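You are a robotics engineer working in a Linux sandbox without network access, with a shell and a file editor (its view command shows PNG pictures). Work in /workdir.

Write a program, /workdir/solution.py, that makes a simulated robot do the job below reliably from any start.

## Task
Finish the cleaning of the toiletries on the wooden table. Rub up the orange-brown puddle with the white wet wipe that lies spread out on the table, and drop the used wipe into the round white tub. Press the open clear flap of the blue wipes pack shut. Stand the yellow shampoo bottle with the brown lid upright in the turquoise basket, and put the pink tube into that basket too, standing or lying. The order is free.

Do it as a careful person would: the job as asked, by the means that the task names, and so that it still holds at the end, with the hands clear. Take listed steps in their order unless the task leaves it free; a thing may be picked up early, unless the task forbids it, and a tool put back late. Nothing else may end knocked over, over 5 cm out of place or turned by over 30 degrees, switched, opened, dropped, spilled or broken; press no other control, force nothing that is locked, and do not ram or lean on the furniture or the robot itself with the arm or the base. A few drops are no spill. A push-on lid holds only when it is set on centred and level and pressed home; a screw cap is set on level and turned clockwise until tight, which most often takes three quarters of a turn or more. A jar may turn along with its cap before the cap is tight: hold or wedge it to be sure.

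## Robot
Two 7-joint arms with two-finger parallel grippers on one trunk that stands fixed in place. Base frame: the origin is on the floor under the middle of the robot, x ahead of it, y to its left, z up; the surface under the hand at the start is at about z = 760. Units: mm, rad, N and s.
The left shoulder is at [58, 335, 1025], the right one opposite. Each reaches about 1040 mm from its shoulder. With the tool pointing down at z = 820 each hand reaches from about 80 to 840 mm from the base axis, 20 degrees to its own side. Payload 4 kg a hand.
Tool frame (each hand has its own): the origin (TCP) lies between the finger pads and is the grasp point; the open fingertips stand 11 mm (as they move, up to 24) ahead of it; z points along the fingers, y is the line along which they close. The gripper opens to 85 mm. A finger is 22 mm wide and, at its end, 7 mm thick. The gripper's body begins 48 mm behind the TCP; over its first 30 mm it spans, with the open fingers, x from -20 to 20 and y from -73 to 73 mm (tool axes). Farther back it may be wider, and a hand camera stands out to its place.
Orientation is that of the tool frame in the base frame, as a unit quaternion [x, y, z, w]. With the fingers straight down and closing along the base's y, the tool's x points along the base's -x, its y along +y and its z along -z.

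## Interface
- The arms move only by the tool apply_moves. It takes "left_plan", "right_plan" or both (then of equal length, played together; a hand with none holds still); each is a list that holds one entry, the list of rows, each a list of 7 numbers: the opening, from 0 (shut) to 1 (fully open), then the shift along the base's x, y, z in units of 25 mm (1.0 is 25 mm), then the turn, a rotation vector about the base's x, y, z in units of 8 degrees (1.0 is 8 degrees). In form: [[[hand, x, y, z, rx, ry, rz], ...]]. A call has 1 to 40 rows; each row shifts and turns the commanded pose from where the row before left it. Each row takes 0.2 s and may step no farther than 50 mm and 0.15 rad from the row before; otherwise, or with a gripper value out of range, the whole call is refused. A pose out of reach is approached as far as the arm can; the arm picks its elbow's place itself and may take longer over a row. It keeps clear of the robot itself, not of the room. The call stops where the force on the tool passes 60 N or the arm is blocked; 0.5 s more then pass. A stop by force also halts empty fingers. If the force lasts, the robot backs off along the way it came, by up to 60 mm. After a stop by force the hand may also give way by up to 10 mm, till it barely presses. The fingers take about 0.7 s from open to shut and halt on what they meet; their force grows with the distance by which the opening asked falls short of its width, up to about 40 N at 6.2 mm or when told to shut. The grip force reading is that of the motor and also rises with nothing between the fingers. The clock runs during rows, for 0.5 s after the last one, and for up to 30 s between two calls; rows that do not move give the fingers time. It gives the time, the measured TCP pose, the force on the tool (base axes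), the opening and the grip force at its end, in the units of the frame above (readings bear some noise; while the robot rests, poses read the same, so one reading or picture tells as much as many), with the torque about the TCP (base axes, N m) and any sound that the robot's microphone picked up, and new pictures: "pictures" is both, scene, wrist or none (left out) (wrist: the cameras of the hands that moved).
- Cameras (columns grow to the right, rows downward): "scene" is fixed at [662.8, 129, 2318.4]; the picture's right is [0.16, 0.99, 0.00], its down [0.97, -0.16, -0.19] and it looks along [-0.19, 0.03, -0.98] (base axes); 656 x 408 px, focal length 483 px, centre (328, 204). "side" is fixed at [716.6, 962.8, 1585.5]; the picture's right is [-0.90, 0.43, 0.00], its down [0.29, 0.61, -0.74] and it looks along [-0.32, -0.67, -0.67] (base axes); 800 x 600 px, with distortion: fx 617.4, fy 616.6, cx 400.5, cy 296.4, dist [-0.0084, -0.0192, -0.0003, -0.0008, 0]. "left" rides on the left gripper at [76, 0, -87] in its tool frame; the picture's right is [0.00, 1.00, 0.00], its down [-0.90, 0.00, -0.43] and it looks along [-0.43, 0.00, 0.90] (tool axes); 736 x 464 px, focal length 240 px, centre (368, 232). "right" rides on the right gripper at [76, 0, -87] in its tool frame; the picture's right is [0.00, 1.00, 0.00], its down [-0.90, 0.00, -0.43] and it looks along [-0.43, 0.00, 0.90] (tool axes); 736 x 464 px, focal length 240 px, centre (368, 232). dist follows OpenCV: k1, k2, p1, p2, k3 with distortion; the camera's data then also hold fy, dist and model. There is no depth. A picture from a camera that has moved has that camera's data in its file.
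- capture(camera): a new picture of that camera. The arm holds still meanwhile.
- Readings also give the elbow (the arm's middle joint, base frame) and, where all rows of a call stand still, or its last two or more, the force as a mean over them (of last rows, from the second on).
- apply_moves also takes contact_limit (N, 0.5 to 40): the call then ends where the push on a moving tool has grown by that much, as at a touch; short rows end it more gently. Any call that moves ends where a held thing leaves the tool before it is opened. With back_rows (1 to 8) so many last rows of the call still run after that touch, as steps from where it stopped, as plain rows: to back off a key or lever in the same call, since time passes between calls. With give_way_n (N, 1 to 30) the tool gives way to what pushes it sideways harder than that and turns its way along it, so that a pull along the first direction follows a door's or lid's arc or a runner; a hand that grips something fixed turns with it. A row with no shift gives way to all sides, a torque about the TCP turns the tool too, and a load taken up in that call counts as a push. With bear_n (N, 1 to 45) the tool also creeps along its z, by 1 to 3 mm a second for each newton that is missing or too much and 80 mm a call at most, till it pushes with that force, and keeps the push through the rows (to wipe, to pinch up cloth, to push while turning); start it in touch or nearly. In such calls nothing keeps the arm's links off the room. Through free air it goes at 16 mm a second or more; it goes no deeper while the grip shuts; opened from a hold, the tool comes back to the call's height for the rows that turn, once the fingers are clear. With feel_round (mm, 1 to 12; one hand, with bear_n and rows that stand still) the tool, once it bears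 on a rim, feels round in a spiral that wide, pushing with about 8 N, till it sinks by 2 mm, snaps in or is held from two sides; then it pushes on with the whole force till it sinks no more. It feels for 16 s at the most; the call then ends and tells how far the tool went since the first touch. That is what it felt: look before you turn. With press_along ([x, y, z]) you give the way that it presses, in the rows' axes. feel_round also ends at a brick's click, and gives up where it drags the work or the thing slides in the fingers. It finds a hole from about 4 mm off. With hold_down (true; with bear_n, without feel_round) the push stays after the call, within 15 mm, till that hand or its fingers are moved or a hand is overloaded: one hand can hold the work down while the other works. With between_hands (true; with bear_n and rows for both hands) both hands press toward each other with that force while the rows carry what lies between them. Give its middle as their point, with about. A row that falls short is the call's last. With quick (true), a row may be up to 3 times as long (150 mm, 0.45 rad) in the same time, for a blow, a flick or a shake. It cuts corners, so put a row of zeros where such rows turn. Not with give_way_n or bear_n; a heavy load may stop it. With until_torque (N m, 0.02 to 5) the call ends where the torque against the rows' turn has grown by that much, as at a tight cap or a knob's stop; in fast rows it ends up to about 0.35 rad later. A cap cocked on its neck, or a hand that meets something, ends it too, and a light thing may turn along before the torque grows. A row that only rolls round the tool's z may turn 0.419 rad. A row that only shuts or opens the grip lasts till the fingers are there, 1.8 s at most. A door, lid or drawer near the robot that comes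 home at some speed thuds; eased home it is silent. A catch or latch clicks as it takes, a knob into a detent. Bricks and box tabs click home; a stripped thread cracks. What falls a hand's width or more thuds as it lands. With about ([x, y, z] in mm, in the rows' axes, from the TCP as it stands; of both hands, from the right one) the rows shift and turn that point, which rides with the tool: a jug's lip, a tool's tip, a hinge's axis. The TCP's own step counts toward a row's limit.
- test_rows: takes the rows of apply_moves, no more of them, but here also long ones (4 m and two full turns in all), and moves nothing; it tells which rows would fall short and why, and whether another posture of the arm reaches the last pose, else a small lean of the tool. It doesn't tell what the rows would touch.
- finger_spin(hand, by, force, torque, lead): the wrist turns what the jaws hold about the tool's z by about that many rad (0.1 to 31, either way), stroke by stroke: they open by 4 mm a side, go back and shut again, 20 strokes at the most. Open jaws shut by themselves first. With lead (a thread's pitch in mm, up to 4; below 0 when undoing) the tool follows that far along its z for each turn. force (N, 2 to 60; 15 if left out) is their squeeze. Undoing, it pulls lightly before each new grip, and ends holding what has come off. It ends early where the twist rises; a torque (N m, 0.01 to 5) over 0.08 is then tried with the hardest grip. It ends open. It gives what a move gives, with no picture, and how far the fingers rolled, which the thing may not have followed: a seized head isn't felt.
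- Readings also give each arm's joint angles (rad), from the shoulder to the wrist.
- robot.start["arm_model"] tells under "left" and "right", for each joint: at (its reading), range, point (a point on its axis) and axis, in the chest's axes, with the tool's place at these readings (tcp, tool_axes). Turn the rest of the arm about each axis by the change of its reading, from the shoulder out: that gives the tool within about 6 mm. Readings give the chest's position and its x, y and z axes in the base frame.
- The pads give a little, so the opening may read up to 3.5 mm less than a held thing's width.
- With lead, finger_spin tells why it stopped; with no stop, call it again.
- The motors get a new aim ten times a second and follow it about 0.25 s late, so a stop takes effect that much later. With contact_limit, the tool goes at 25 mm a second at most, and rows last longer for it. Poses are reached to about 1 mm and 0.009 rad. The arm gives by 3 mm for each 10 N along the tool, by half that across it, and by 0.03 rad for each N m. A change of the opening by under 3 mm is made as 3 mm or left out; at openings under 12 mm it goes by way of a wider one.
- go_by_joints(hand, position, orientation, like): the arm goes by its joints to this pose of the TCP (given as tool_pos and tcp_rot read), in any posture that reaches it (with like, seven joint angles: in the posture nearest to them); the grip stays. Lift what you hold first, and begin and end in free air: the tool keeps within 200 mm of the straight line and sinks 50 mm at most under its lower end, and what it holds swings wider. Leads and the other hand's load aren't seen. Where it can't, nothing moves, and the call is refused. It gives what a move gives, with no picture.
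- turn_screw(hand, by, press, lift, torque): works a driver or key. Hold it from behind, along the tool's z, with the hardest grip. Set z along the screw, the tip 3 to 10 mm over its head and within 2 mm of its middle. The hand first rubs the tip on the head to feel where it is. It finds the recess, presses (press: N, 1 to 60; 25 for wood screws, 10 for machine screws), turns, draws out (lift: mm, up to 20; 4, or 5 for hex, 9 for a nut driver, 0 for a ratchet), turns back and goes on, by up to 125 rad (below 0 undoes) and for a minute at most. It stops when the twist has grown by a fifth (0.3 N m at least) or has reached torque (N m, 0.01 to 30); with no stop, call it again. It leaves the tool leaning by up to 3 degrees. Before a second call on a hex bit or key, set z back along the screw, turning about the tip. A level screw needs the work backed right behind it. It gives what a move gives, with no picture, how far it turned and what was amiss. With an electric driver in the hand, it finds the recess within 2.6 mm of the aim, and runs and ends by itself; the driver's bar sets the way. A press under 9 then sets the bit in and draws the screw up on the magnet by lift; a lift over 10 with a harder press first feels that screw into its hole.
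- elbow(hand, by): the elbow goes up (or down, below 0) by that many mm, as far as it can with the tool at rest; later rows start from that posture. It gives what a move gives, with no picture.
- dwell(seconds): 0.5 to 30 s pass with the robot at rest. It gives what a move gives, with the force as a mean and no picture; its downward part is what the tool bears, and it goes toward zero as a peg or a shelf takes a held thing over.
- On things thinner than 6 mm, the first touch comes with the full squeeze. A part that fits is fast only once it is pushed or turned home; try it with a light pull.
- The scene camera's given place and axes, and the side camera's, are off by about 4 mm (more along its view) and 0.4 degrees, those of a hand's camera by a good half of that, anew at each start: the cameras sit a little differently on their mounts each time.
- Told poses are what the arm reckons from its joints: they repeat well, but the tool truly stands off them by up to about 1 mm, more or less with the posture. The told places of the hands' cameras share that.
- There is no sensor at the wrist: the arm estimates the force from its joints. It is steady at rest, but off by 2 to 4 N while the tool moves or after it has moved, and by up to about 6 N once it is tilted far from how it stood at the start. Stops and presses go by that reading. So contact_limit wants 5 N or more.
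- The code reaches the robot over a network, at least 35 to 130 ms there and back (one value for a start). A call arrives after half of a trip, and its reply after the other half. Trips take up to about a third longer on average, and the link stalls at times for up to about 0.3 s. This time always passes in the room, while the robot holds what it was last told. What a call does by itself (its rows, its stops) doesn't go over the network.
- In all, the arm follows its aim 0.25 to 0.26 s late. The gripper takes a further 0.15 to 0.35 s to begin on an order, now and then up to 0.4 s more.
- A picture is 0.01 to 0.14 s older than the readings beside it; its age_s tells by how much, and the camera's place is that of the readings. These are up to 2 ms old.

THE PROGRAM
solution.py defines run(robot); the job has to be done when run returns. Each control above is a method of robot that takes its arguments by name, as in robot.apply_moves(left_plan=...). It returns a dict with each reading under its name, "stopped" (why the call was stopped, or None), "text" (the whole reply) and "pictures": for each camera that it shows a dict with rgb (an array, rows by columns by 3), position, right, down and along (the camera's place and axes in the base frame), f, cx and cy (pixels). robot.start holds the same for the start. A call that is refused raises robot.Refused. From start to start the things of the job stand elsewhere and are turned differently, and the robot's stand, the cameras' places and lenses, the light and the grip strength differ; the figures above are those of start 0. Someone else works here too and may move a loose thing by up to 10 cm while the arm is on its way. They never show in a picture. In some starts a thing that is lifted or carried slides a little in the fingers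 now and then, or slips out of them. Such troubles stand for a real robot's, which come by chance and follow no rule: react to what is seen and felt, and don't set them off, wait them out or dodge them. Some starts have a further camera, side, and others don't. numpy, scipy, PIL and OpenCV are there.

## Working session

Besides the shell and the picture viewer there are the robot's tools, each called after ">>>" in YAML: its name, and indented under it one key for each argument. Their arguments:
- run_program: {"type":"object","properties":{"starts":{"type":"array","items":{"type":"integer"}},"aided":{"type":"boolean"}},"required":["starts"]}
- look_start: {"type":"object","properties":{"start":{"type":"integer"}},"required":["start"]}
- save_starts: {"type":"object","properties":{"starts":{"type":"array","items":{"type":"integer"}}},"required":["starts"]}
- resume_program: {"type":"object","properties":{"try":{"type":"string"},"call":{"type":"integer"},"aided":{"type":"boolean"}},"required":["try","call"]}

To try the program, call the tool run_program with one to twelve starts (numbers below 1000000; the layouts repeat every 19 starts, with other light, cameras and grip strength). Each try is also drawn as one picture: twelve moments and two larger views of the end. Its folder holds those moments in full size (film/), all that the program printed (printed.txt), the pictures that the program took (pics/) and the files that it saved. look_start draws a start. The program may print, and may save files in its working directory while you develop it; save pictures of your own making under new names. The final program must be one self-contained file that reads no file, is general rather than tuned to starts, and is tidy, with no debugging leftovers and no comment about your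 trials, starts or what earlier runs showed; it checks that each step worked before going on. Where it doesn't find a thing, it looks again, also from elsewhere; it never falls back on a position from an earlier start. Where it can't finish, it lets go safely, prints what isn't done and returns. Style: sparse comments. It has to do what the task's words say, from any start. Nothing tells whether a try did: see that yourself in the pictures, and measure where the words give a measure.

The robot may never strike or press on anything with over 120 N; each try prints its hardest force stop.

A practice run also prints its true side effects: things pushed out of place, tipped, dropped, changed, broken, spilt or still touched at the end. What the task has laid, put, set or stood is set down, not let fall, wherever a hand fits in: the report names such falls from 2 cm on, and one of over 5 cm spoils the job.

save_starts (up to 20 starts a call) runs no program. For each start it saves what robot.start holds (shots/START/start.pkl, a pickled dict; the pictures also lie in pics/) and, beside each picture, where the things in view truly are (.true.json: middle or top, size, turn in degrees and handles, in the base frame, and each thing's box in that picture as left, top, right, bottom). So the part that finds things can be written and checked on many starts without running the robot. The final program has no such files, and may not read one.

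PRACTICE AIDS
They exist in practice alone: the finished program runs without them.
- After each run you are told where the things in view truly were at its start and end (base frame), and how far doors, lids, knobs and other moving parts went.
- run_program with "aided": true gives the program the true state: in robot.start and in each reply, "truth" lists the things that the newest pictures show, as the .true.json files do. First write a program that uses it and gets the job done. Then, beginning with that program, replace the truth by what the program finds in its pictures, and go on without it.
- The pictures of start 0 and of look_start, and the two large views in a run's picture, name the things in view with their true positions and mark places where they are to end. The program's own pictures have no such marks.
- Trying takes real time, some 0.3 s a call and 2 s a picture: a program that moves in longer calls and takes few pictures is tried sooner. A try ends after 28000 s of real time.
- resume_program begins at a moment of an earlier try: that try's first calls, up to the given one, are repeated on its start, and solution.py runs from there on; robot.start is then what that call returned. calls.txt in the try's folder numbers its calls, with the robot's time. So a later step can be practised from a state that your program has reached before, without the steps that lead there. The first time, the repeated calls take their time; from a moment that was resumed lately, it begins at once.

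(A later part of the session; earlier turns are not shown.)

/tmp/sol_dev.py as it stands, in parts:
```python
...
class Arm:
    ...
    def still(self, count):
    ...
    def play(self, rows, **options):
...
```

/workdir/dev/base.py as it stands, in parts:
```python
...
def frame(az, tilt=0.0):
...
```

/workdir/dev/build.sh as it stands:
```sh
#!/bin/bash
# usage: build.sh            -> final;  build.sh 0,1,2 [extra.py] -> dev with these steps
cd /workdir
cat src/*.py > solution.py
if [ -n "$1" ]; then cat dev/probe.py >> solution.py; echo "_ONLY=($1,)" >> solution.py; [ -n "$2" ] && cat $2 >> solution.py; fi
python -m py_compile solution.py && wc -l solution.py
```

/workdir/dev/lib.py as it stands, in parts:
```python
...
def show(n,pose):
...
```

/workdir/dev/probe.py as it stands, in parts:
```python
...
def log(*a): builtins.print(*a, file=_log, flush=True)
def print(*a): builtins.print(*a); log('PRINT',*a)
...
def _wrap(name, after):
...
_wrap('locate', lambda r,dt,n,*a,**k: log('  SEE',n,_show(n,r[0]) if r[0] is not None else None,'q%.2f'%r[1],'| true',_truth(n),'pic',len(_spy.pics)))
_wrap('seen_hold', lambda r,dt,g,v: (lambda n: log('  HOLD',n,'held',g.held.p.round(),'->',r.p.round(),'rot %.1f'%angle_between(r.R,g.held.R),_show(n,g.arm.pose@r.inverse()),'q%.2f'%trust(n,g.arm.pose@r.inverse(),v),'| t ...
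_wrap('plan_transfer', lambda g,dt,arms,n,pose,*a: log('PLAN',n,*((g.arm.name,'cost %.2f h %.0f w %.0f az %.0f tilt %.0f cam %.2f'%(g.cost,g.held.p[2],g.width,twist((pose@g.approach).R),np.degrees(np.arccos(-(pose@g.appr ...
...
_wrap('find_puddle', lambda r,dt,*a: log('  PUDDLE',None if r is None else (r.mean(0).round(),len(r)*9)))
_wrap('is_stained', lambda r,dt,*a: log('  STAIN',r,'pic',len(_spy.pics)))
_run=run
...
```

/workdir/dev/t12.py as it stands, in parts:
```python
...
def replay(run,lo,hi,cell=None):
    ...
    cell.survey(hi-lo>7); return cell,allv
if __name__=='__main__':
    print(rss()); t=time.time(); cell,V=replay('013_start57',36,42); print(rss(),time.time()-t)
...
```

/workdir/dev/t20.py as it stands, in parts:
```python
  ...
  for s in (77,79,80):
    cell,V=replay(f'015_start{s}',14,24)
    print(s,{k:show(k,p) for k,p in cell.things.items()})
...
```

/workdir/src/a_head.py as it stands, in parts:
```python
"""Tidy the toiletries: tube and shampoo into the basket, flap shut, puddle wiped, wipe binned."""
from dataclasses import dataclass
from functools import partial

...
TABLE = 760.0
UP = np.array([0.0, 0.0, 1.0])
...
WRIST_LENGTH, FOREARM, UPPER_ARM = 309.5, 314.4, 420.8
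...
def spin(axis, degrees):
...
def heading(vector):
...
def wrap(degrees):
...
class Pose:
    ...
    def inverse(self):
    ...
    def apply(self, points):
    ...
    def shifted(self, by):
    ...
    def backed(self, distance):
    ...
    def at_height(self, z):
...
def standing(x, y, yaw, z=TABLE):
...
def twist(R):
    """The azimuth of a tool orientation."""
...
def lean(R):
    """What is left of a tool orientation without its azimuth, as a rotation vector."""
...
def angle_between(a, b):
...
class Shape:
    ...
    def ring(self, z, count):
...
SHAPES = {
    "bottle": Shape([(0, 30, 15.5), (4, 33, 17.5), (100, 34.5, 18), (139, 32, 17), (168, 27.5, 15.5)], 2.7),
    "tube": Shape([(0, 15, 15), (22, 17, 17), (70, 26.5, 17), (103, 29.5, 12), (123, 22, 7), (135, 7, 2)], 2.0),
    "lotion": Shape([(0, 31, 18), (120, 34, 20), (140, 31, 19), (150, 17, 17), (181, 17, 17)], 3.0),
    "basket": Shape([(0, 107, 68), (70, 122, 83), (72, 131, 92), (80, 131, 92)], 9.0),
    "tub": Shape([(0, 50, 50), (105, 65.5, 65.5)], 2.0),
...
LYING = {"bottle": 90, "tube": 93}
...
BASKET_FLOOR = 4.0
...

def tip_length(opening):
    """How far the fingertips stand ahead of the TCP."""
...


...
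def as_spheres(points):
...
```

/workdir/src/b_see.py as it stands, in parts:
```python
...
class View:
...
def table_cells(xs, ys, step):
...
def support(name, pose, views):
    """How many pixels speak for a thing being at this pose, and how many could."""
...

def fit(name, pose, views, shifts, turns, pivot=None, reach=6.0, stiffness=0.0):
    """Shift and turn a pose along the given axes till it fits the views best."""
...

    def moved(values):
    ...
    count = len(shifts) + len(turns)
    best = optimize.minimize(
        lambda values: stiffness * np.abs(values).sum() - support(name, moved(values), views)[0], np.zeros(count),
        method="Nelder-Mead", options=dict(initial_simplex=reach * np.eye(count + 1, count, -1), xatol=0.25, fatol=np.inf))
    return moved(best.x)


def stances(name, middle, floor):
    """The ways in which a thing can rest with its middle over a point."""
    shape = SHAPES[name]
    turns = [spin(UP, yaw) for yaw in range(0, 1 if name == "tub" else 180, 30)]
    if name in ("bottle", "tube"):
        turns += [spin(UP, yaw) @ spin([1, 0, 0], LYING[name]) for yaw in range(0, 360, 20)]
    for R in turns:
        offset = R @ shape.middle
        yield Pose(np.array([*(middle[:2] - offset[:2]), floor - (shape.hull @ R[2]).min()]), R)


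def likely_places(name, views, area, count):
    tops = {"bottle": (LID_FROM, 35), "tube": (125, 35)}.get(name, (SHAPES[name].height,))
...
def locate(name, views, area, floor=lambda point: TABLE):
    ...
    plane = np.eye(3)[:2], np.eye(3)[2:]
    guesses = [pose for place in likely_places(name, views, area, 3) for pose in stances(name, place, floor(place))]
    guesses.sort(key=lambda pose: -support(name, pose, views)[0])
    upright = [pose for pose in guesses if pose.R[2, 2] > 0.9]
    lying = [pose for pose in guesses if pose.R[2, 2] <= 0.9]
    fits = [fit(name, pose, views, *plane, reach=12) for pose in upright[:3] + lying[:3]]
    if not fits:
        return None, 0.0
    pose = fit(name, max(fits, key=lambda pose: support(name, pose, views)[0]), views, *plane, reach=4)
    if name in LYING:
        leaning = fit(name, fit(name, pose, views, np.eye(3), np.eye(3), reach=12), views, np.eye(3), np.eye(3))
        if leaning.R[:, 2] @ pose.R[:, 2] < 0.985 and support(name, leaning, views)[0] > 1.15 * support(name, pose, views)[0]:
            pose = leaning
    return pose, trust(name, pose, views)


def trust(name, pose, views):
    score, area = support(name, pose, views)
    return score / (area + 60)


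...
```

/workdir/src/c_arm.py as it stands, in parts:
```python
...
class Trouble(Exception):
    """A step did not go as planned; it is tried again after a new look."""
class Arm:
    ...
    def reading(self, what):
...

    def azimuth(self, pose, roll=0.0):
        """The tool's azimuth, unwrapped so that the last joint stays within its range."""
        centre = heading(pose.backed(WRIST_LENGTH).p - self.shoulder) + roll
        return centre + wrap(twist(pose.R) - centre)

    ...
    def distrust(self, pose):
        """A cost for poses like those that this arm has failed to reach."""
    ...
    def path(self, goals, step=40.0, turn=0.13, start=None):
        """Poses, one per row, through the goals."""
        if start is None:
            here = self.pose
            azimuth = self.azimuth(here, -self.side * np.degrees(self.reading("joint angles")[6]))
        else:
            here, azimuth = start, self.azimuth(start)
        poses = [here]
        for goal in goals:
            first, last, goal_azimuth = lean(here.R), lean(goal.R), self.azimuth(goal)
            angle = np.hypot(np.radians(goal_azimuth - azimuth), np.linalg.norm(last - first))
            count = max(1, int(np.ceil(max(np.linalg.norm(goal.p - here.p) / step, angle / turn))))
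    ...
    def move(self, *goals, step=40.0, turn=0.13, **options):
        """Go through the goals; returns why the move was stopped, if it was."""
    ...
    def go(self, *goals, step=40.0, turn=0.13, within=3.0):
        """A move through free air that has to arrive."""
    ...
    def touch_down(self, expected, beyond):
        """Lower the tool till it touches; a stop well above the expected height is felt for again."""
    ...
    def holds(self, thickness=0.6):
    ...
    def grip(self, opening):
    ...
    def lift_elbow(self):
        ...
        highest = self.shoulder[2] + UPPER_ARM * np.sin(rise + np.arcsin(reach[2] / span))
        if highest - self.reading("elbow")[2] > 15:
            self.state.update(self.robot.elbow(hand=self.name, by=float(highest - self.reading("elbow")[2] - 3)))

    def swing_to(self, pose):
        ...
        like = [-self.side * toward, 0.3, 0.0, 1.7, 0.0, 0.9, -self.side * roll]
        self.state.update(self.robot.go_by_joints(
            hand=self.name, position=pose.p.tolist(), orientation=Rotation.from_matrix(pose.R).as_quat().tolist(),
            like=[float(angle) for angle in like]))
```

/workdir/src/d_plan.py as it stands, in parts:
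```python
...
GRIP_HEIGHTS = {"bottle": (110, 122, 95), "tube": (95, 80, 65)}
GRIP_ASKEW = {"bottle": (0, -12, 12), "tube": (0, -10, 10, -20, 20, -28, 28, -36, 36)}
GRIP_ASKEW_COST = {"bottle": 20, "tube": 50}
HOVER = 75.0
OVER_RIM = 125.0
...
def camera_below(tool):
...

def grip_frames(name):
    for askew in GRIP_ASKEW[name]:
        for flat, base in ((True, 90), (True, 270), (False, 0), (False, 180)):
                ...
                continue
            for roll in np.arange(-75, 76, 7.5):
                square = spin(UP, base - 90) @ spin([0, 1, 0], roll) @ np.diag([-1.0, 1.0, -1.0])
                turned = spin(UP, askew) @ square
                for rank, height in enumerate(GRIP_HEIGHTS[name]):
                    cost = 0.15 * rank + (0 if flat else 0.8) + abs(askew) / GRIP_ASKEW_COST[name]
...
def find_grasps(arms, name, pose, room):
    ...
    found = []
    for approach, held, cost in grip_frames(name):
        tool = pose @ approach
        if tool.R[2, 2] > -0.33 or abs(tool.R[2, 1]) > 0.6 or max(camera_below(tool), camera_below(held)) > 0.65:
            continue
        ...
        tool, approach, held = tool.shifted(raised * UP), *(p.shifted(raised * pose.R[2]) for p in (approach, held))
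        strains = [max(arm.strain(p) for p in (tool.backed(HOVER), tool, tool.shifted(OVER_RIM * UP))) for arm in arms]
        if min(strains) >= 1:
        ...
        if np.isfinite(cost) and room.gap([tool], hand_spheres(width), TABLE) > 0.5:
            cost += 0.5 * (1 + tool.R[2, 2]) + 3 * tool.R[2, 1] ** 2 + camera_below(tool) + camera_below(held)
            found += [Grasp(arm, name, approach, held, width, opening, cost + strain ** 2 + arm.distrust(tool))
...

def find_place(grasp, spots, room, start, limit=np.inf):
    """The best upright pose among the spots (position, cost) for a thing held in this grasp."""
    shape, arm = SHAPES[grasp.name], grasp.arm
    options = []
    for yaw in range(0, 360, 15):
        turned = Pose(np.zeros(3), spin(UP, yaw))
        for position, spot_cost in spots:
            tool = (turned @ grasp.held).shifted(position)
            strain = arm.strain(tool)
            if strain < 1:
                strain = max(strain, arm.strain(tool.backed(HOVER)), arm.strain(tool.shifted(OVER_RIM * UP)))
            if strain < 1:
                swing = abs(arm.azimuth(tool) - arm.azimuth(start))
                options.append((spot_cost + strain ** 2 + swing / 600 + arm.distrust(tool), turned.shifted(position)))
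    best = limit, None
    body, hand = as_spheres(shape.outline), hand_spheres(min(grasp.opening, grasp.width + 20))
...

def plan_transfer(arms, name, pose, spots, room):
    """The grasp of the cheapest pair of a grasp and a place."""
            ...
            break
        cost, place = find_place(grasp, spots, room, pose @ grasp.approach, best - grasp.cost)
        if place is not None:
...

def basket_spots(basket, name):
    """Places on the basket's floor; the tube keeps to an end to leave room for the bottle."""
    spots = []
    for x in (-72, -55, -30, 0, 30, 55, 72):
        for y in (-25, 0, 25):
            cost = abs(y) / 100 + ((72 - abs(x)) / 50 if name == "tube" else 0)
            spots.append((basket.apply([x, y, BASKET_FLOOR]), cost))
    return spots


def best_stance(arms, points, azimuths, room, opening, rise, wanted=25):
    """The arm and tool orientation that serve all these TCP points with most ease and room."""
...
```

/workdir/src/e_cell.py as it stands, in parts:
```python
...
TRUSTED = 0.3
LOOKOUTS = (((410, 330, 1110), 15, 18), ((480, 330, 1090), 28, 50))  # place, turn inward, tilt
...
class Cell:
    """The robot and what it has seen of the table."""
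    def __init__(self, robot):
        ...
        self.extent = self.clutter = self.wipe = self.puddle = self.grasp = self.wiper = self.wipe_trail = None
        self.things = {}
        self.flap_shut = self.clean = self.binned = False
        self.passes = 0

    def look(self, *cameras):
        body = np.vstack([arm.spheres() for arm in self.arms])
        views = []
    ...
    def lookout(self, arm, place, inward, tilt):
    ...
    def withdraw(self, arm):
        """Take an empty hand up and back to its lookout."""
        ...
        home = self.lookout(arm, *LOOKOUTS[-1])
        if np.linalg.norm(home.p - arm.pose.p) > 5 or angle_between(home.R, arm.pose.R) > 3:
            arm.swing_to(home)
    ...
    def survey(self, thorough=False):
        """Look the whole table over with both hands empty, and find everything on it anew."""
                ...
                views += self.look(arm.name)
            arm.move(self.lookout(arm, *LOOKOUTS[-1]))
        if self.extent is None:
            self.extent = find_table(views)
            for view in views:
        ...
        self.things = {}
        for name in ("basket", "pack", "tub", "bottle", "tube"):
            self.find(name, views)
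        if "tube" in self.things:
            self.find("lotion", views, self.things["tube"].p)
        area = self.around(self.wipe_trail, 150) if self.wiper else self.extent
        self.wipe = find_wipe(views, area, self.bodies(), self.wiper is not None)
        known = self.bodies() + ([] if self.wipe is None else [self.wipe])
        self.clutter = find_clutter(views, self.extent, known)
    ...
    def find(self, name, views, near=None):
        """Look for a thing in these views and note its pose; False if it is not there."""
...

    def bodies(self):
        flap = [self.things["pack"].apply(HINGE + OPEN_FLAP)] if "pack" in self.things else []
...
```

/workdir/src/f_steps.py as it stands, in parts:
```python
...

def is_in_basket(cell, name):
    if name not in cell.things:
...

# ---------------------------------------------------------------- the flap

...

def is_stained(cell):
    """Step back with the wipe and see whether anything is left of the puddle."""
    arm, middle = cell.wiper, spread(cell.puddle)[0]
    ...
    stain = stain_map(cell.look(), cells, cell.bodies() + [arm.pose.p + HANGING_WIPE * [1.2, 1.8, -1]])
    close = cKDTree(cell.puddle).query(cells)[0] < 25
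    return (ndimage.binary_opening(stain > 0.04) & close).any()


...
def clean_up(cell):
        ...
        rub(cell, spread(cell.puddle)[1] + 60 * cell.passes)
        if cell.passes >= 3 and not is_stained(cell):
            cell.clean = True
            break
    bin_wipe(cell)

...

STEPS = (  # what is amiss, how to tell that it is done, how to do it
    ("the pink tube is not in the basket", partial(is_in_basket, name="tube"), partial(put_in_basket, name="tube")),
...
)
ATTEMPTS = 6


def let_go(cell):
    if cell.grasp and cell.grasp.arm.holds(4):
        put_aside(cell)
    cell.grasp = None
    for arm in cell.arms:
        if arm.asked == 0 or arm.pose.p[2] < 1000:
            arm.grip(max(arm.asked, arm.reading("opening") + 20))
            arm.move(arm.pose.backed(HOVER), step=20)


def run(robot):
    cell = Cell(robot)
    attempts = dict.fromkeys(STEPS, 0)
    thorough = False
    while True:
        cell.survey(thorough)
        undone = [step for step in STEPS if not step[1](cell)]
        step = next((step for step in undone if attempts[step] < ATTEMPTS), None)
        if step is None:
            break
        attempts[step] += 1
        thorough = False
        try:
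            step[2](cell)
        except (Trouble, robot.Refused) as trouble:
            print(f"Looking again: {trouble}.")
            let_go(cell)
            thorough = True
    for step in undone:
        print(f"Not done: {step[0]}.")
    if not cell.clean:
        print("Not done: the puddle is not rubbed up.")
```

```bash
cd /workdir && python - <<'E'
import re
def sub(path, old, new, n=1):
    s=open(path).read(); assert s.count(old)>=1, (path, old); assert n!=1 or s.count(old)==1, (path, old, s.count(old))
    open(path,'w').write(s.replace(old,new))

# geometry
sub('src/a_head.py','''def tip_length(opening):''','''def upright(pose):
    return pose.R[2, 2] > 0.98


def lying(name, yaw, side=1):
    return spin(UP, yaw) @ spin([side, 0, 0], LYING[name])


def resting(name, R, point):
    """The pose of this orientation in which a thing rests on the point's level, its middle over the point."""
    shape = SHAPES[name]
    return Pose(point - [*R[:2] @ shape.middle, (shape.hull @ R[2]).min()], R)


def tip_length(opening):''')
sub('src/a_head.py','from dataclasses import dataclass\n','from contextlib import suppress\nfrom dataclasses import dataclass\n')

sub('src/b_see.py','''def stances(name, middle, floor):
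    """The ways in which a thing can rest with its middle over a point."""
    shape = SHAPES[name]
    turns = [spin(UP, yaw) for yaw in range(0, 1 if name == "tub" else 180, 30)]
    if name in ("bottle", "tube"):
        turns += [spin(UP, yaw) @ spin([1, 0, 0], LYING[name]) for yaw in range(0, 360, 20)]
    for R in turns:
        offset = R @ shape.middle
        yield Pose(np.array([*(middle[:2] - offset[:2]), floor - (shape.hull @ R[2]).min()]), R)


''','')
sub('src/b_see.py','''    guesses = [pose for place in likely_places(name, views, area, 3) for pose in stances(name, place, floor(place))]
    guesses.sort(key=lambda pose: -support(name, pose, views)[0])
    upright = [pose for pose in guesses if pose.R[2, 2] > 0.9]
    lying = [pose for pose in guesses if pose.R[2, 2] <= 0.9]
    fits = [fit(name, pose, views, *plane, reach=12) for pose in upright[:3] + lying[:3]]
    if not fits:
        return None, 0.0
    pose = fit(name, max(fits, key=lambda pose: support(name, pose, views)[0]), views, *plane, reach=4)
    if name in LYING:
        leaning = fit(name, fit(name, pose, views, np.eye(3), np.eye(3), reach=12), views, np.eye(3), np.eye(3))
        if leaning.R[:, 2] @ pose.R[:, 2] < 0.985 and support(name, leaning, views)[0] > 1.15 * support(name, pose, views)[0]:
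            pose = leaning
''','''    score = partial(merit, name, views)
    points = [np.array([*place[:2], floor(place)]) for place in likely_places(name, views, area, 3)]
    if not points:
        return None, 0.0
    stances = [[spin(UP, yaw) for yaw in range(0, 1 if name == "tub" else 180, 30)]]
    if name in LYING:
        stances.append([lying(name, yaw) for yaw in range(0, 360, 20)])
    fits = []
    for turns in stances:
        guesses = sorted((resting(name, R, point) for point in points for R in turns), key=score, reverse=True)
        fits += [fit(name, guess, views, *plane, reach=12) for guess in guesses[:3]]
    pose = fit(name, max(fits, key=score), views, *plane, reach=4)
    if name in LYING:
        free = np.eye(3), np.eye(3)
        leaning = fit(name, fit(name, pose, views, *free, reach=12), views, *free)
        if leaning.R[:, 2] @ pose.R[:, 2] < 0.985 and score(leaning) > 1.15 * score(pose):
            pose = leaning
''')
sub('src/b_see.py','''def fit(name, pose, views, shifts''','''def merit(name, views, pose):
    return support(name, pose, views)[0]


def trust(name, views, pose):
    score, area = support(name, pose, views)
    return score / (area + 60)


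def fit(name, pose, views, shifts''')
sub('src/b_see.py','''    return pose, trust(name, pose, views)


def trust(name, pose, views):
    score, area = support(name, pose, views)
    return score / (area + 60)
''','''    return pose, trust(name, views, pose)
''')
sub('src/b_see.py','pivot=None, reach=6.0, stiffness=0.0):','pivot=None, reach=6.0):')
sub('src/b_see.py','''    best = optimize.minimize(
        lambda values: stiffness * np.abs(values).sum() - support(name, moved(values), views)[0], np.zeros(count),
        method="Nelder-Mead", options=dict(initial_simplex=reach * np.eye(count + 1, count, -1), xatol=0.25, fatol=np.inf))
''','''    options = dict(initial_simplex=reach * np.eye(count + 1, count, -1), xatol=0.25, fatol=np.inf)
    best = optimize.minimize(
        lambda values: -merit(name, views, moved(values)), np.zeros(count), method="Nelder-Mead", options=options)
''')

# arm
sub('src/c_arm.py','''    def azimuth(self, pose, roll=0.0):
        """The tool's azimuth, unwrapped so that the last joint stays within its range."""
        centre = heading(pose.backed(WRIST_LENGTH).p - self.shoulder) + roll
''','''    def azimuth(self, pose):
        """The tool's azimuth, unwrapped so that the last joint stays within its range."""
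        centre = heading(pose.backed(WRIST_LENGTH).p - self.shoulder)
''')
sub('src/c_arm.py','''        if start is None:
            here = self.pose
            azimuth = self.azimuth(here, -self.side * np.degrees(self.reading("joint angles")[6]))
        else:
            here, azimuth = start, self.azimuth(start)
        poses = [here]
        for goal in goals:
            first, last, goal_azimuth = lean(here.R), lean(goal.R), self.azimuth(goal)
''','''        here = start or self.pose
        poses, azimuth = [here], self.azimuth(here)
        for goal in goals:
            first, last, goal_azimuth = lean(here.R), lean(goal.R), self.azimuth(goal)
            if angle_between(here.R, goal.R) < 10:
                goal_azimuth = azimuth + wrap(goal_azimuth - azimuth)
''')
sub('src/c_arm.py','''        if highest - self.reading("elbow")[2] > 15:
            self.state.update(self.robot.elbow(hand=self.name, by=float(highest - self.reading("elbow")[2] - 3)))
''','''        sag = highest - self.reading("elbow")[2]
        if sag > 15:
            self.state.update(self.robot.elbow(hand=self.name, by=float(min(sag - 3, 400))))

    def is_twisted(self):
        joints = self.reading("joint angles")
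        return abs(joints[2]) > 1.2 or abs(joints[4]) > 1.8
''')
sub('src/c_arm.py','''        self.state.update(self.robot.go_by_joints(
            hand=self.name, position=pose.p.tolist(), orientation=Rotation.from_matrix(pose.R).as_quat().tolist(),
            like=[float(angle) for angle in like]))
''','''        try:
            self.state.update(self.robot.go_by_joints(
                hand=self.name, position=pose.p.tolist(), orientation=Rotation.from_matrix(pose.R).as_quat().tolist(),
                like=[float(angle) for angle in like]))
        except self.robot.Refused:
            self.move(pose)
''')

# planning
sub('src/d_plan.py','''GRIP_ASKEW = {''','''FALLEN_GRIP_HEIGHTS = {"bottle": (95, 75, 110, 50), "tube": (80, 65, 95, 45, 14)}
GRIP_ASKEW = {''')
sub('src/d_plan.py','''def grip_frames(name):
    for askew''','''def grip_frames(name, fallen):
    heights, widest = (FALLEN_GRIP_HEIGHTS[name], 135) if fallen else (GRIP_HEIGHTS[name], 75)
    for askew''')
sub('src/d_plan.py','np.arange(-75, 76, 7.5)','np.arange(-widest, widest + 1, 7.5)')
sub('src/d_plan.py','enumerate(GRIP_HEIGHTS[name])','enumerate(heights)')
sub('src/d_plan.py','in grip_frames(name):','in grip_frames(name, not upright(pose)):')
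sub('src/d_plan.py','max(camera_below(tool), camera_below(held)) > 0.65','camera_below(tool) > 0.65')
sub('src/d_plan.py','camera_below(tool) + camera_below(held)','2 * camera_below(tool)')
sub('src/d_plan.py','''def find_place(grasp, spots, room, start, limit=np.inf):
    """The best upright pose among the spots (position, cost) for a thing held in this grasp."""
    shape, arm = SHAPES[grasp.name], grasp.arm
    options = []
    for yaw in range(0, 360, 15):
        turned = Pose(np.zeros(3), spin(UP, yaw))
        for position, spot_cost in spots:
            tool = (turned @ grasp.held).shifted(position)
            strain = arm.strain(tool)
            if strain < 1:
                strain = max(strain, arm.strain(tool.backed(HOVER)), arm.strain(tool.shifted(OVER_RIM * UP)))
            if strain < 1:
                swing = abs(arm.azimuth(tool) - arm.azimuth(start))
                options.append((spot_cost + strain ** 2 + swing / 600 + arm.distrust(tool), turned.shifted(position)))
''','''def find_place(grasp, places, room, start, limit=np.inf):
    """The cost and pose of the best of the places (pose, cost) for a thing held in this grasp."""
    shape, arm = SHAPES[grasp.name], grasp.arm
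    options = []
    for pose, cost in places:
        tool = pose @ grasp.held
        if tool.R[2, 2] < -0.15 and camera_below(tool) < 0.72 and arm.strain(tool) < 1:
            strain = work_strain(arm, tool)
            swing = abs(arm.azimuth(tool) - arm.azimuth(start))
            if strain < 1:
                options.append((cost + strain ** 2 + swing / 600 + arm.distrust(tool), pose))
''')
sub('src/d_plan.py','''[max(arm.strain(p) for p in (tool.backed(HOVER), tool, tool.shifted(OVER_RIM * UP))) for arm in arms]''','''[work_strain(arm, tool) for arm in arms]''')
sub('src/d_plan.py','''def grip_frames(''','''def work_strain(arm, tool):
    return max(map(arm.strain, (tool, tool.backed(HOVER), tool.shifted(OVER_RIM * UP))))


def grip_frames(''')
sub('src/d_plan.py','def plan_transfer(arms, name, pose, spots, room):','def plan_transfer(arms, name, pose, places, room):')
sub('src/d_plan.py','find_place(grasp, spots, room, pose','find_place(grasp, places, room, pose')
sub('src/d_plan.py','''def basket_spots(basket, name):
    """Places on the basket's floor; the tube keeps to an end to leave room for the bottle."""
    spots = []
    for x in (-72, -55, -30, 0, 30, 55, 72):
        for y in (-25, 0, 25):
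            cost = abs(y) / 100 + ((72 - abs(x)) / 50 if name == "tube" else 0)
            spots.append((basket.apply([x, y, BASKET_FLOOR]), cost))
    return spots


''','')

# cell
sub('src/e_cell.py','''        if np.linalg.norm(home.p - arm.pose.p) > 5 or angle_between(home.R, arm.pose.R) > 3:''','''        if np.linalg.norm(home.p - arm.pose.p) > 5 or angle_between(home.R, arm.pose.R) > 3 or arm.is_twisted():''')
sub('src/e_cell.py','''            arm.move(self.lookout(arm, *LOOKOUTS[-1]))
''','''            arm.move(self.lookout(arm, *LOOKOUTS[-1]))
            self.withdraw(arm)
''')
sub('src/e_cell.py','''        self.things = {}
        for name in ("basket", "pack", "tub", "bottle", "tube"):
            self.find(name, views)
        if "tube" in self.things:
            self.find("lotion", views, self.things["tube"].p)
''','''        for name in ("basket", "pack", "tub", "bottle", "tube"):
            if not self.find(name, views):
                self.things.pop(name, None)
        beside = self.things.pop("lotion", self.things.get("tube"))
        if beside:
            self.find("lotion", views, beside.p)
''')
sub('src/e_cell.py','''    def bodies(self):''','''    def basket_places(self, name):
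        """Upright poses in the basket, with costs; the tube keeps to an end to leave room for the bottle."""
        return [(standing(*self.things["basket"].apply([x, y, 0])[:2], yaw, TABLE + BASKET_FLOOR),
                 abs(y) / 100 + (name == "tube") * (72 - abs(x)) / 50)
                for yaw in range(0, 360, 15) for x in (-72, -55, -30, 0, 30, 55, 72) for y in (-25, 0, 25)]

    def table_places(self, name, near):
        """Resting poses on open parts of the table, with costs; lying, the top had best point ahead."""
        spots = np.array([spot for spot in table_cells(*(self.extent + [70, -70]), 50).reshape(-1, 3) if self.is_bare(spot)])
        free = self.room(name).tree.query(spots + 40 * UP)[0]
        costs = np.linalg.norm(spots[:, :2] - near[:2], axis=1) / 300 + np.maximum(0, 180 - free) / 50
        turns = [spin(UP, yaw) for yaw in range(0, 360, 15)]
        turns += [lying(name, yaw, side) for yaw in range(0, 360, 30) for side in (1, -1)]
        return [(resting(name, R, spots[k]), costs[k] + 2 * (1 - max(R[2, 2], R[0, 2] / 2)))
                for k in np.argsort(costs)[:12] for R in turns]

    def bodies(self):''')
E
python - <<'E'
s=open('/workdir/src/f_steps.py').read()
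a=s.index('def is_in_basket'); b=s.index('# ---------------------------------------------------------------- the flap')
new='''HANDY = np.array([480.0, 50.0, TABLE])


def is_in_basket(cell, name):
    pose = cell.things.get(name)
    return bool(pose) and cell.in_basket(pose.apply(SHAPES[name].middle)) and (name == "tube" or upright(pose))


def seen_hold(grasp, views):
    """How the thing lies in the fingers now, as the tool's pose in its frame."""
    name, tool = grasp.name, grasp.arm.pose
    if not grasp.arm.holds(4):
        raise Trouble(f"the {name} has slipped out")
    score = partial(merit, name, views)
    expected = tool @ grasp.held.inverse()
    closing = tool.R[:, 1]
    sinking = closing[2] * closing - UP
    fits = []
    for turns, axes in (([0], np.zeros((0, 3))), (range(-90, 91, 15), closing[None])):
        swings = [Pose(tool.p, spin(closing, turn)) @ expected.shifted(-tool.p) for turn in turns]
        pose = max((swing.shifted(slide * sinking) for slide in range(0, 49, 12) for swing in swings), key=score)
        for reach in (6, 3):
            pose = fit(name, pose, views, tool.R.T, axes, tool.p, reach)
        fits.append(pose)
    slid, swung = fits
    pose = swung if score(swung) > 1.12 * score(slid) and angle_between(swung.R, expected.R) > 5 else slid
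    if trust(name, views, pose) < TRUSTED:
        return grasp.held
    return pose.shifted(closing * (closing @ (expected.p - pose.p))).inverse() @ tool


def pick_up(cell, grasp):
    arm, name = grasp.arm, grasp.name
    arm.asked = grasp.opening
    hover = (cell.things[name] @ grasp.approach).backed(HOVER)
    top = cell.things[name].apply(SHAPES[name].hull)[:, 2].max()
    cell.travel(arm, hover.at_height(max(hover.p[2], top + 25)))
    arm.lift_elbow()
    if not cell.stayed(name, cell.look(), 12):
        raise Trouble(f"the {name} has been moved")
    tool = cell.things[name] @ grasp.approach
    arm.go(tool.backed(HOVER - 15), tool, step=20)
    arm.grip(0)
    if abs(arm.reading("opening") - grasp.width) > 10:
        raise Trouble(f"the fingers missed the {name}")
    cell.grasp = grasp
    arm.go(tool.shifted(45 * UP), step=15)
    planned, grasp.held = grasp.held, seen_hold(grasp, cell.look())
    if np.linalg.norm(planned.p - grasp.held.p) > 18 and upright(cell.things[name]):
        hanging = arm.pose @ grasp.held.inverse()
        set_down(cell, standing(*hanging.p[:2], heading(hanging.R[:, 0]), cell.floor(hanging.p)))
        raise Trouble(f"the {name} slid in the fingers")


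def carry(cell, places):
    """Take the held thing to above the best of the places, and return that place."""
    grasp = cell.grasp
    arm, name = grasp.arm, grasp.name
    place = find_place(grasp, places, cell.room(name, arm), arm.pose)[1]
    if place is None:
        raise Trouble(f"no place to set the {name} down")
    body = np.vstack([SHAPES[name].outline, SHAPES[name].ring(0, 28) - 20 * UP])
    load = as_spheres(grasp.held.inverse().apply(body))
    cell.travel(arm, (place @ grasp.held).shifted(OVER_RIM * UP), load, name, step=30)
    arm.lift_elbow()
    return place


def set_down(cell, place):
    """Lower the held thing till it rests, let go and back away; False if something is in the way."""
    grasp = cell.grasp
    arm, tool = grasp.arm, place @ grasp.held
    if arm.touch_down(tool, 30) and arm.pose.p[2] > tool.p[2] + 45:
        arm.go(arm.pose.at_height(tool.p[2] + OVER_RIM), step=15)
        return False
    arm.grip(min(grasp.opening, grasp.width + 20))
    cell.grasp, cell.things[grasp.name] = None, place
    arm.move(arm.pose.backed(HOVER), step=15)
    return True


def deliver(cell, places):
    """Set the held thing down at the best of the places, once neither it nor the basket shifts any more."""
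    grasp = cell.grasp
    for _ in range(6):
        place = carry(cell, places())
        views = cell.look()
        before, grasp.held = grasp.held, seen_hold(grasp, views)
        steady = np.linalg.norm(before.p - grasp.held.p) < 10 and angle_between(before.R, grasp.held.R) < 4
        in_place = not cell.in_basket(place.p) or cell.stayed("basket", views, 8)
        if steady and in_place and set_down(cell, place):
            return
    raise Trouble(f"the {grasp.name} could not be set down")


def put_in_basket(cell, name):
    """Where no grasp serves for the basket, the thing is first moved to a handier place on the table."""
    cell.need(name, "basket")
    for places in (partial(cell.basket_places, name), partial(cell.table_places, name, HANDY)):
        grasp = plan_transfer(cell.arms, name, cell.things[name], places(), cell.room(name))
        if grasp:
            pick_up(cell, grasp)
            deliver(cell, places)
            return
    raise Trouble(f"no way to take hold of the {name}")


'''
s=s[:a]+new+s[b:]
a=s.index('def let_go')
s=s[:a]+'''def let_go(cell):
    """Put down what a hand still holds, on a free part of the table or else right where it is."""
    grasp = cell.grasp
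    for arm in cell.arms:
        with suppress(Trouble, cell.robot.Refused):
            if grasp and grasp.arm is arm and arm.holds(4):
                deliver(cell, partial(cell.table_places, grasp.name, arm.pose.p))
            elif arm is cell.wiper and arm.holds():
                cell.travel(arm, Pose(cell.wipe_trail[0] + 150 * UP, arm.pose.R), as_spheres(HANGING_WIPE))
        if arm.holds():
            arm.touch_down(arm.pose.at_height(TABLE + 35), 0)
        if arm.asked == 0 or arm.pose.p[2] < 1000:
            arm.grip(max(arm.asked, arm.reading("opening") + 20))
            arm.move(arm.pose.backed(HOVER), step=20)
    cell.grasp = None


def run(robot):
    cell = Cell(robot)
    attempts = dict.fromkeys(STEPS, 0)
    troubled = False
    for _ in range(len(STEPS) * ATTEMPTS + 1):
        try:
            cell.survey(thorough=troubled)
            step = next((step for step in STEPS if not step.is_done(cell) and attempts[step] < ATTEMPTS), None)
            if step is None:
                break
            attempts[step] += 1
            step.do(cell)
            troubled = False
        except (Trouble, robot.Refused) as trouble:
            print(f"Looking again: {trouble}.")
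            troubled = True
            with suppress(Trouble, robot.Refused):
                let_go(cell)
    for step in STEPS:
        if not step.is_done(cell):
            print(f"Not done: {step.task}.")
    if not cell.clean:
        print("Not done: rubbing up the puddle.")
'''
a=s.index('STEPS = ('); b=s.index('ATTEMPTS = 6')
s=s[:a]+'''Step = namedtuple("Step", "task is_done do")
STEPS = (
    Step("putting the tube into the basket", partial(is_in_basket, name="tube"), partial(put_in_basket, name="tube")),
    Step("standing the shampoo in it", partial(is_in_basket, name="bottle"), partial(put_in_basket, name="bottle")),
    Step("shutting the flap", lambda cell: cell.flap_shut, shut_flap),
    Step("dropping the wipe into the tub", lambda cell: cell.binned and cell.wipe is None, clean_up),
)
'''+s[b:]
s=s.replace('''def is_stained(cell):
    """Step back with the wipe and see whether anything is left of the puddle."""''','''def stain_left(cell):
    """Step back with the wipe and see what is left of the puddle."""''')
s=s.replace('''    close = cKDTree(cell.puddle).query(cells)[0] < 25
    return (ndimage.binary_opening(stain > 0.04) & close).any()
''','''    stained = ndimage.binary_opening(stain > 0.04)
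    close = cKDTree(cell.puddle).query(cells)[0] < 25
    return cells[ndimage.binary_propagation(stained & close, mask=stained)]
''')
s=s.replace('''        if cell.passes >= 3 and not is_stained(cell):
            cell.clean = True
            break
''','''        if cell.passes >= 3:
            left = stain_left(cell)
            cell.clean, cell.puddle = len(left) == 0, np.vstack([cell.puddle, left])
        if cell.clean:
            break
''')
open('/workdir/src/f_steps.py','w').write(s)
s=open('/workdir/src/a_head.py').read()
s=s.replace('from contextlib import suppress\n','from collections import namedtuple\nfrom contextlib import suppress\n')
open('/workdir/src/a_head.py','w').write(s)
s=open('/workdir/dev/probe.py').read()
s=s.replace("trust(n,g.arm.pose@r.inverse(),v)","trust(n,v,g.arm.pose@r.inverse())").replace("_wrap('is_stained', lambda r,dt,*a: log('  STAIN',r,","_wrap('stain_left', lambda r,dt,*a: log('  STAIN',len(r),")
open('/workdir/dev/probe.py','w').write(s)
E
cat > dev/t21.py <<'E'
from t12 import *
def plan(cell,name):
    for lab,places in (('basket',partial(cell.basket_places, name)), ('table',partial(cell.table_places, name, HANDY))):
        t=time.time(); P=places(); pose=cell.things[name]
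        g=plan_transfer(cell.arms,name,pose,P,cell.room(name))
        if g:
            c,pl=find_place(g,P,cell.room(name),pose@g.approach); tool=pose@g.approach
            print('  ',lab,g.arm.name,'cost %.2f+%.2f h %.0f w %.0f az %.0f tilt %.0f'%(g.cost,c,g.held.p[2],g.width,twist(tool.R),np.degrees(np.arccos(-tool.R[2,2]))),'->',show(name,pl),'axis',pl.R[:,2].round(1),'dt %.1f'%(time.time()-t)); return g,pl,lab
        print('  ',lab,'none dt %.1f'%(time.time()-t))
    return None,None,None
if __name__=='__main__':
  for s in (77,79,80):
    cell,V=replay(f'015_start{s}',14,24)
    print(s,show('tube',cell.things['tube']))
    g,pl,lab=plan(cell,'tube')
    if lab=='table': cell.things['tube']=pl; plan(cell,'tube')
E
cd dev && python t21.py
```

```text
77 [776.0, 170.0, 777.0] yaw 106 tilt 93
   basket none dt 1.1
   table right cost 1.19+2.15 h 78 w 55 az 16 tilt 42 -> [271.0, 126.0, 777.0] yaw 90 tilt 93 axis [ 1.  -0.  -0.1] dt 1.6
   basket right cost 1.74+1.94 h 95 w 58 az -0 tilt 18 -> [571.0, 299.0, 837.0] yaw 90 tilt 0 axis [0. 0. 1.] dt 25.3
79 [688.0, 13.0, 777.0] yaw -169 tilt 93
   basket none dt 1.8
   table right cost 1.08+2.26 h 78 w 55 az 101 tilt 42 -> [267.0, 74.0, 777.0] yaw 90 tilt 93 axis [ 1.  -0.  -0.1] dt 2.5
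   basket right cost 1.61+0.91 h 81 w 55 az 180 tilt 55 -> [613.0, 160.0, 837.0] yaw 75 tilt 0 axis [0. 0. 1.] dt 8.1
80 [650.0, 150.0, 777.0] yaw -136 tilt 93
   basket none dt 4.7
   table left cost 0.93+2.39 h 80 w 55 az -46 tilt 3 -> [275.0, 73.0, 777.0] yaw 120 tilt 93 axis [ 0.9  0.5 -0.1] dt 2.9
   basket left cost 1.40+0.40 h 81 w 55 az -150 tilt 48 -> [609.0, 315.0, 837.0] yaw 135 tilt 0 axis [0. 0. 1.] dt 4.9
```

```bash
cd /workdir && sed -i 's/table_cells(\*(self.extent + \[70, -70\]), 50)/table_cells(*(self.extent + [120, -120]), 40)/' src/e_cell.py && cat > dev/inject_drop.py <<'E'

# ---- DEV: drop the held thing once, somewhere on its way ----
_carry=carry; _dropped=set()
def carry(cell, places):
    g=cell.grasp
    if g.name in _DROP and g.name not in _dropped:
        _dropped.add(g.name); arm=g.arm
        b=cell.things['basket'].p; here=arm.pose
        k=int(abs(robot_seed(cell)))%4
        sp=[(standing(*s[:2],y),np.linalg.norm(s[:2]-(here.p[:2]*.6+b[:2]*.4))/100) for s in table_cells(*(cell.extent+[150,-200]),60).reshape(-1,3) if cell.is_bare(s) and np.linalg.norm(s-b)>220 for y in range(0,360,30)]
        _carry(cell,sp); log('INJECT drop over table')
        R=spin(arm.pose.R[:,1],(25 if g.name=='tube' else 45)*np.sign(arm.pose.R[2,0]+1e-6)*np.sign(np.cross(arm.pose.R[:,1],arm.pose.R[:,2])[2]*-1+1e-9)*np.sign(arm.pose.R[2,0]+1e-6))@arm.pose.R; arm.move(Pose(arm.pose.p-70*UP,R))
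        arm.grip(80); arm.play(arm.still(5)); arm.move(arm.pose.shifted(90*UP)); arm.grip(0)
        raise Trouble('injected drop')
    return _carry(cell,places)
def robot_seed(cell): return cell.robot.start['left_tool_pos'][0]*10
_DROP=('bottle','tube')
E
dev/build.sh 0,1 dev/inject_drop.py
```

```text
1348 solution.py
```

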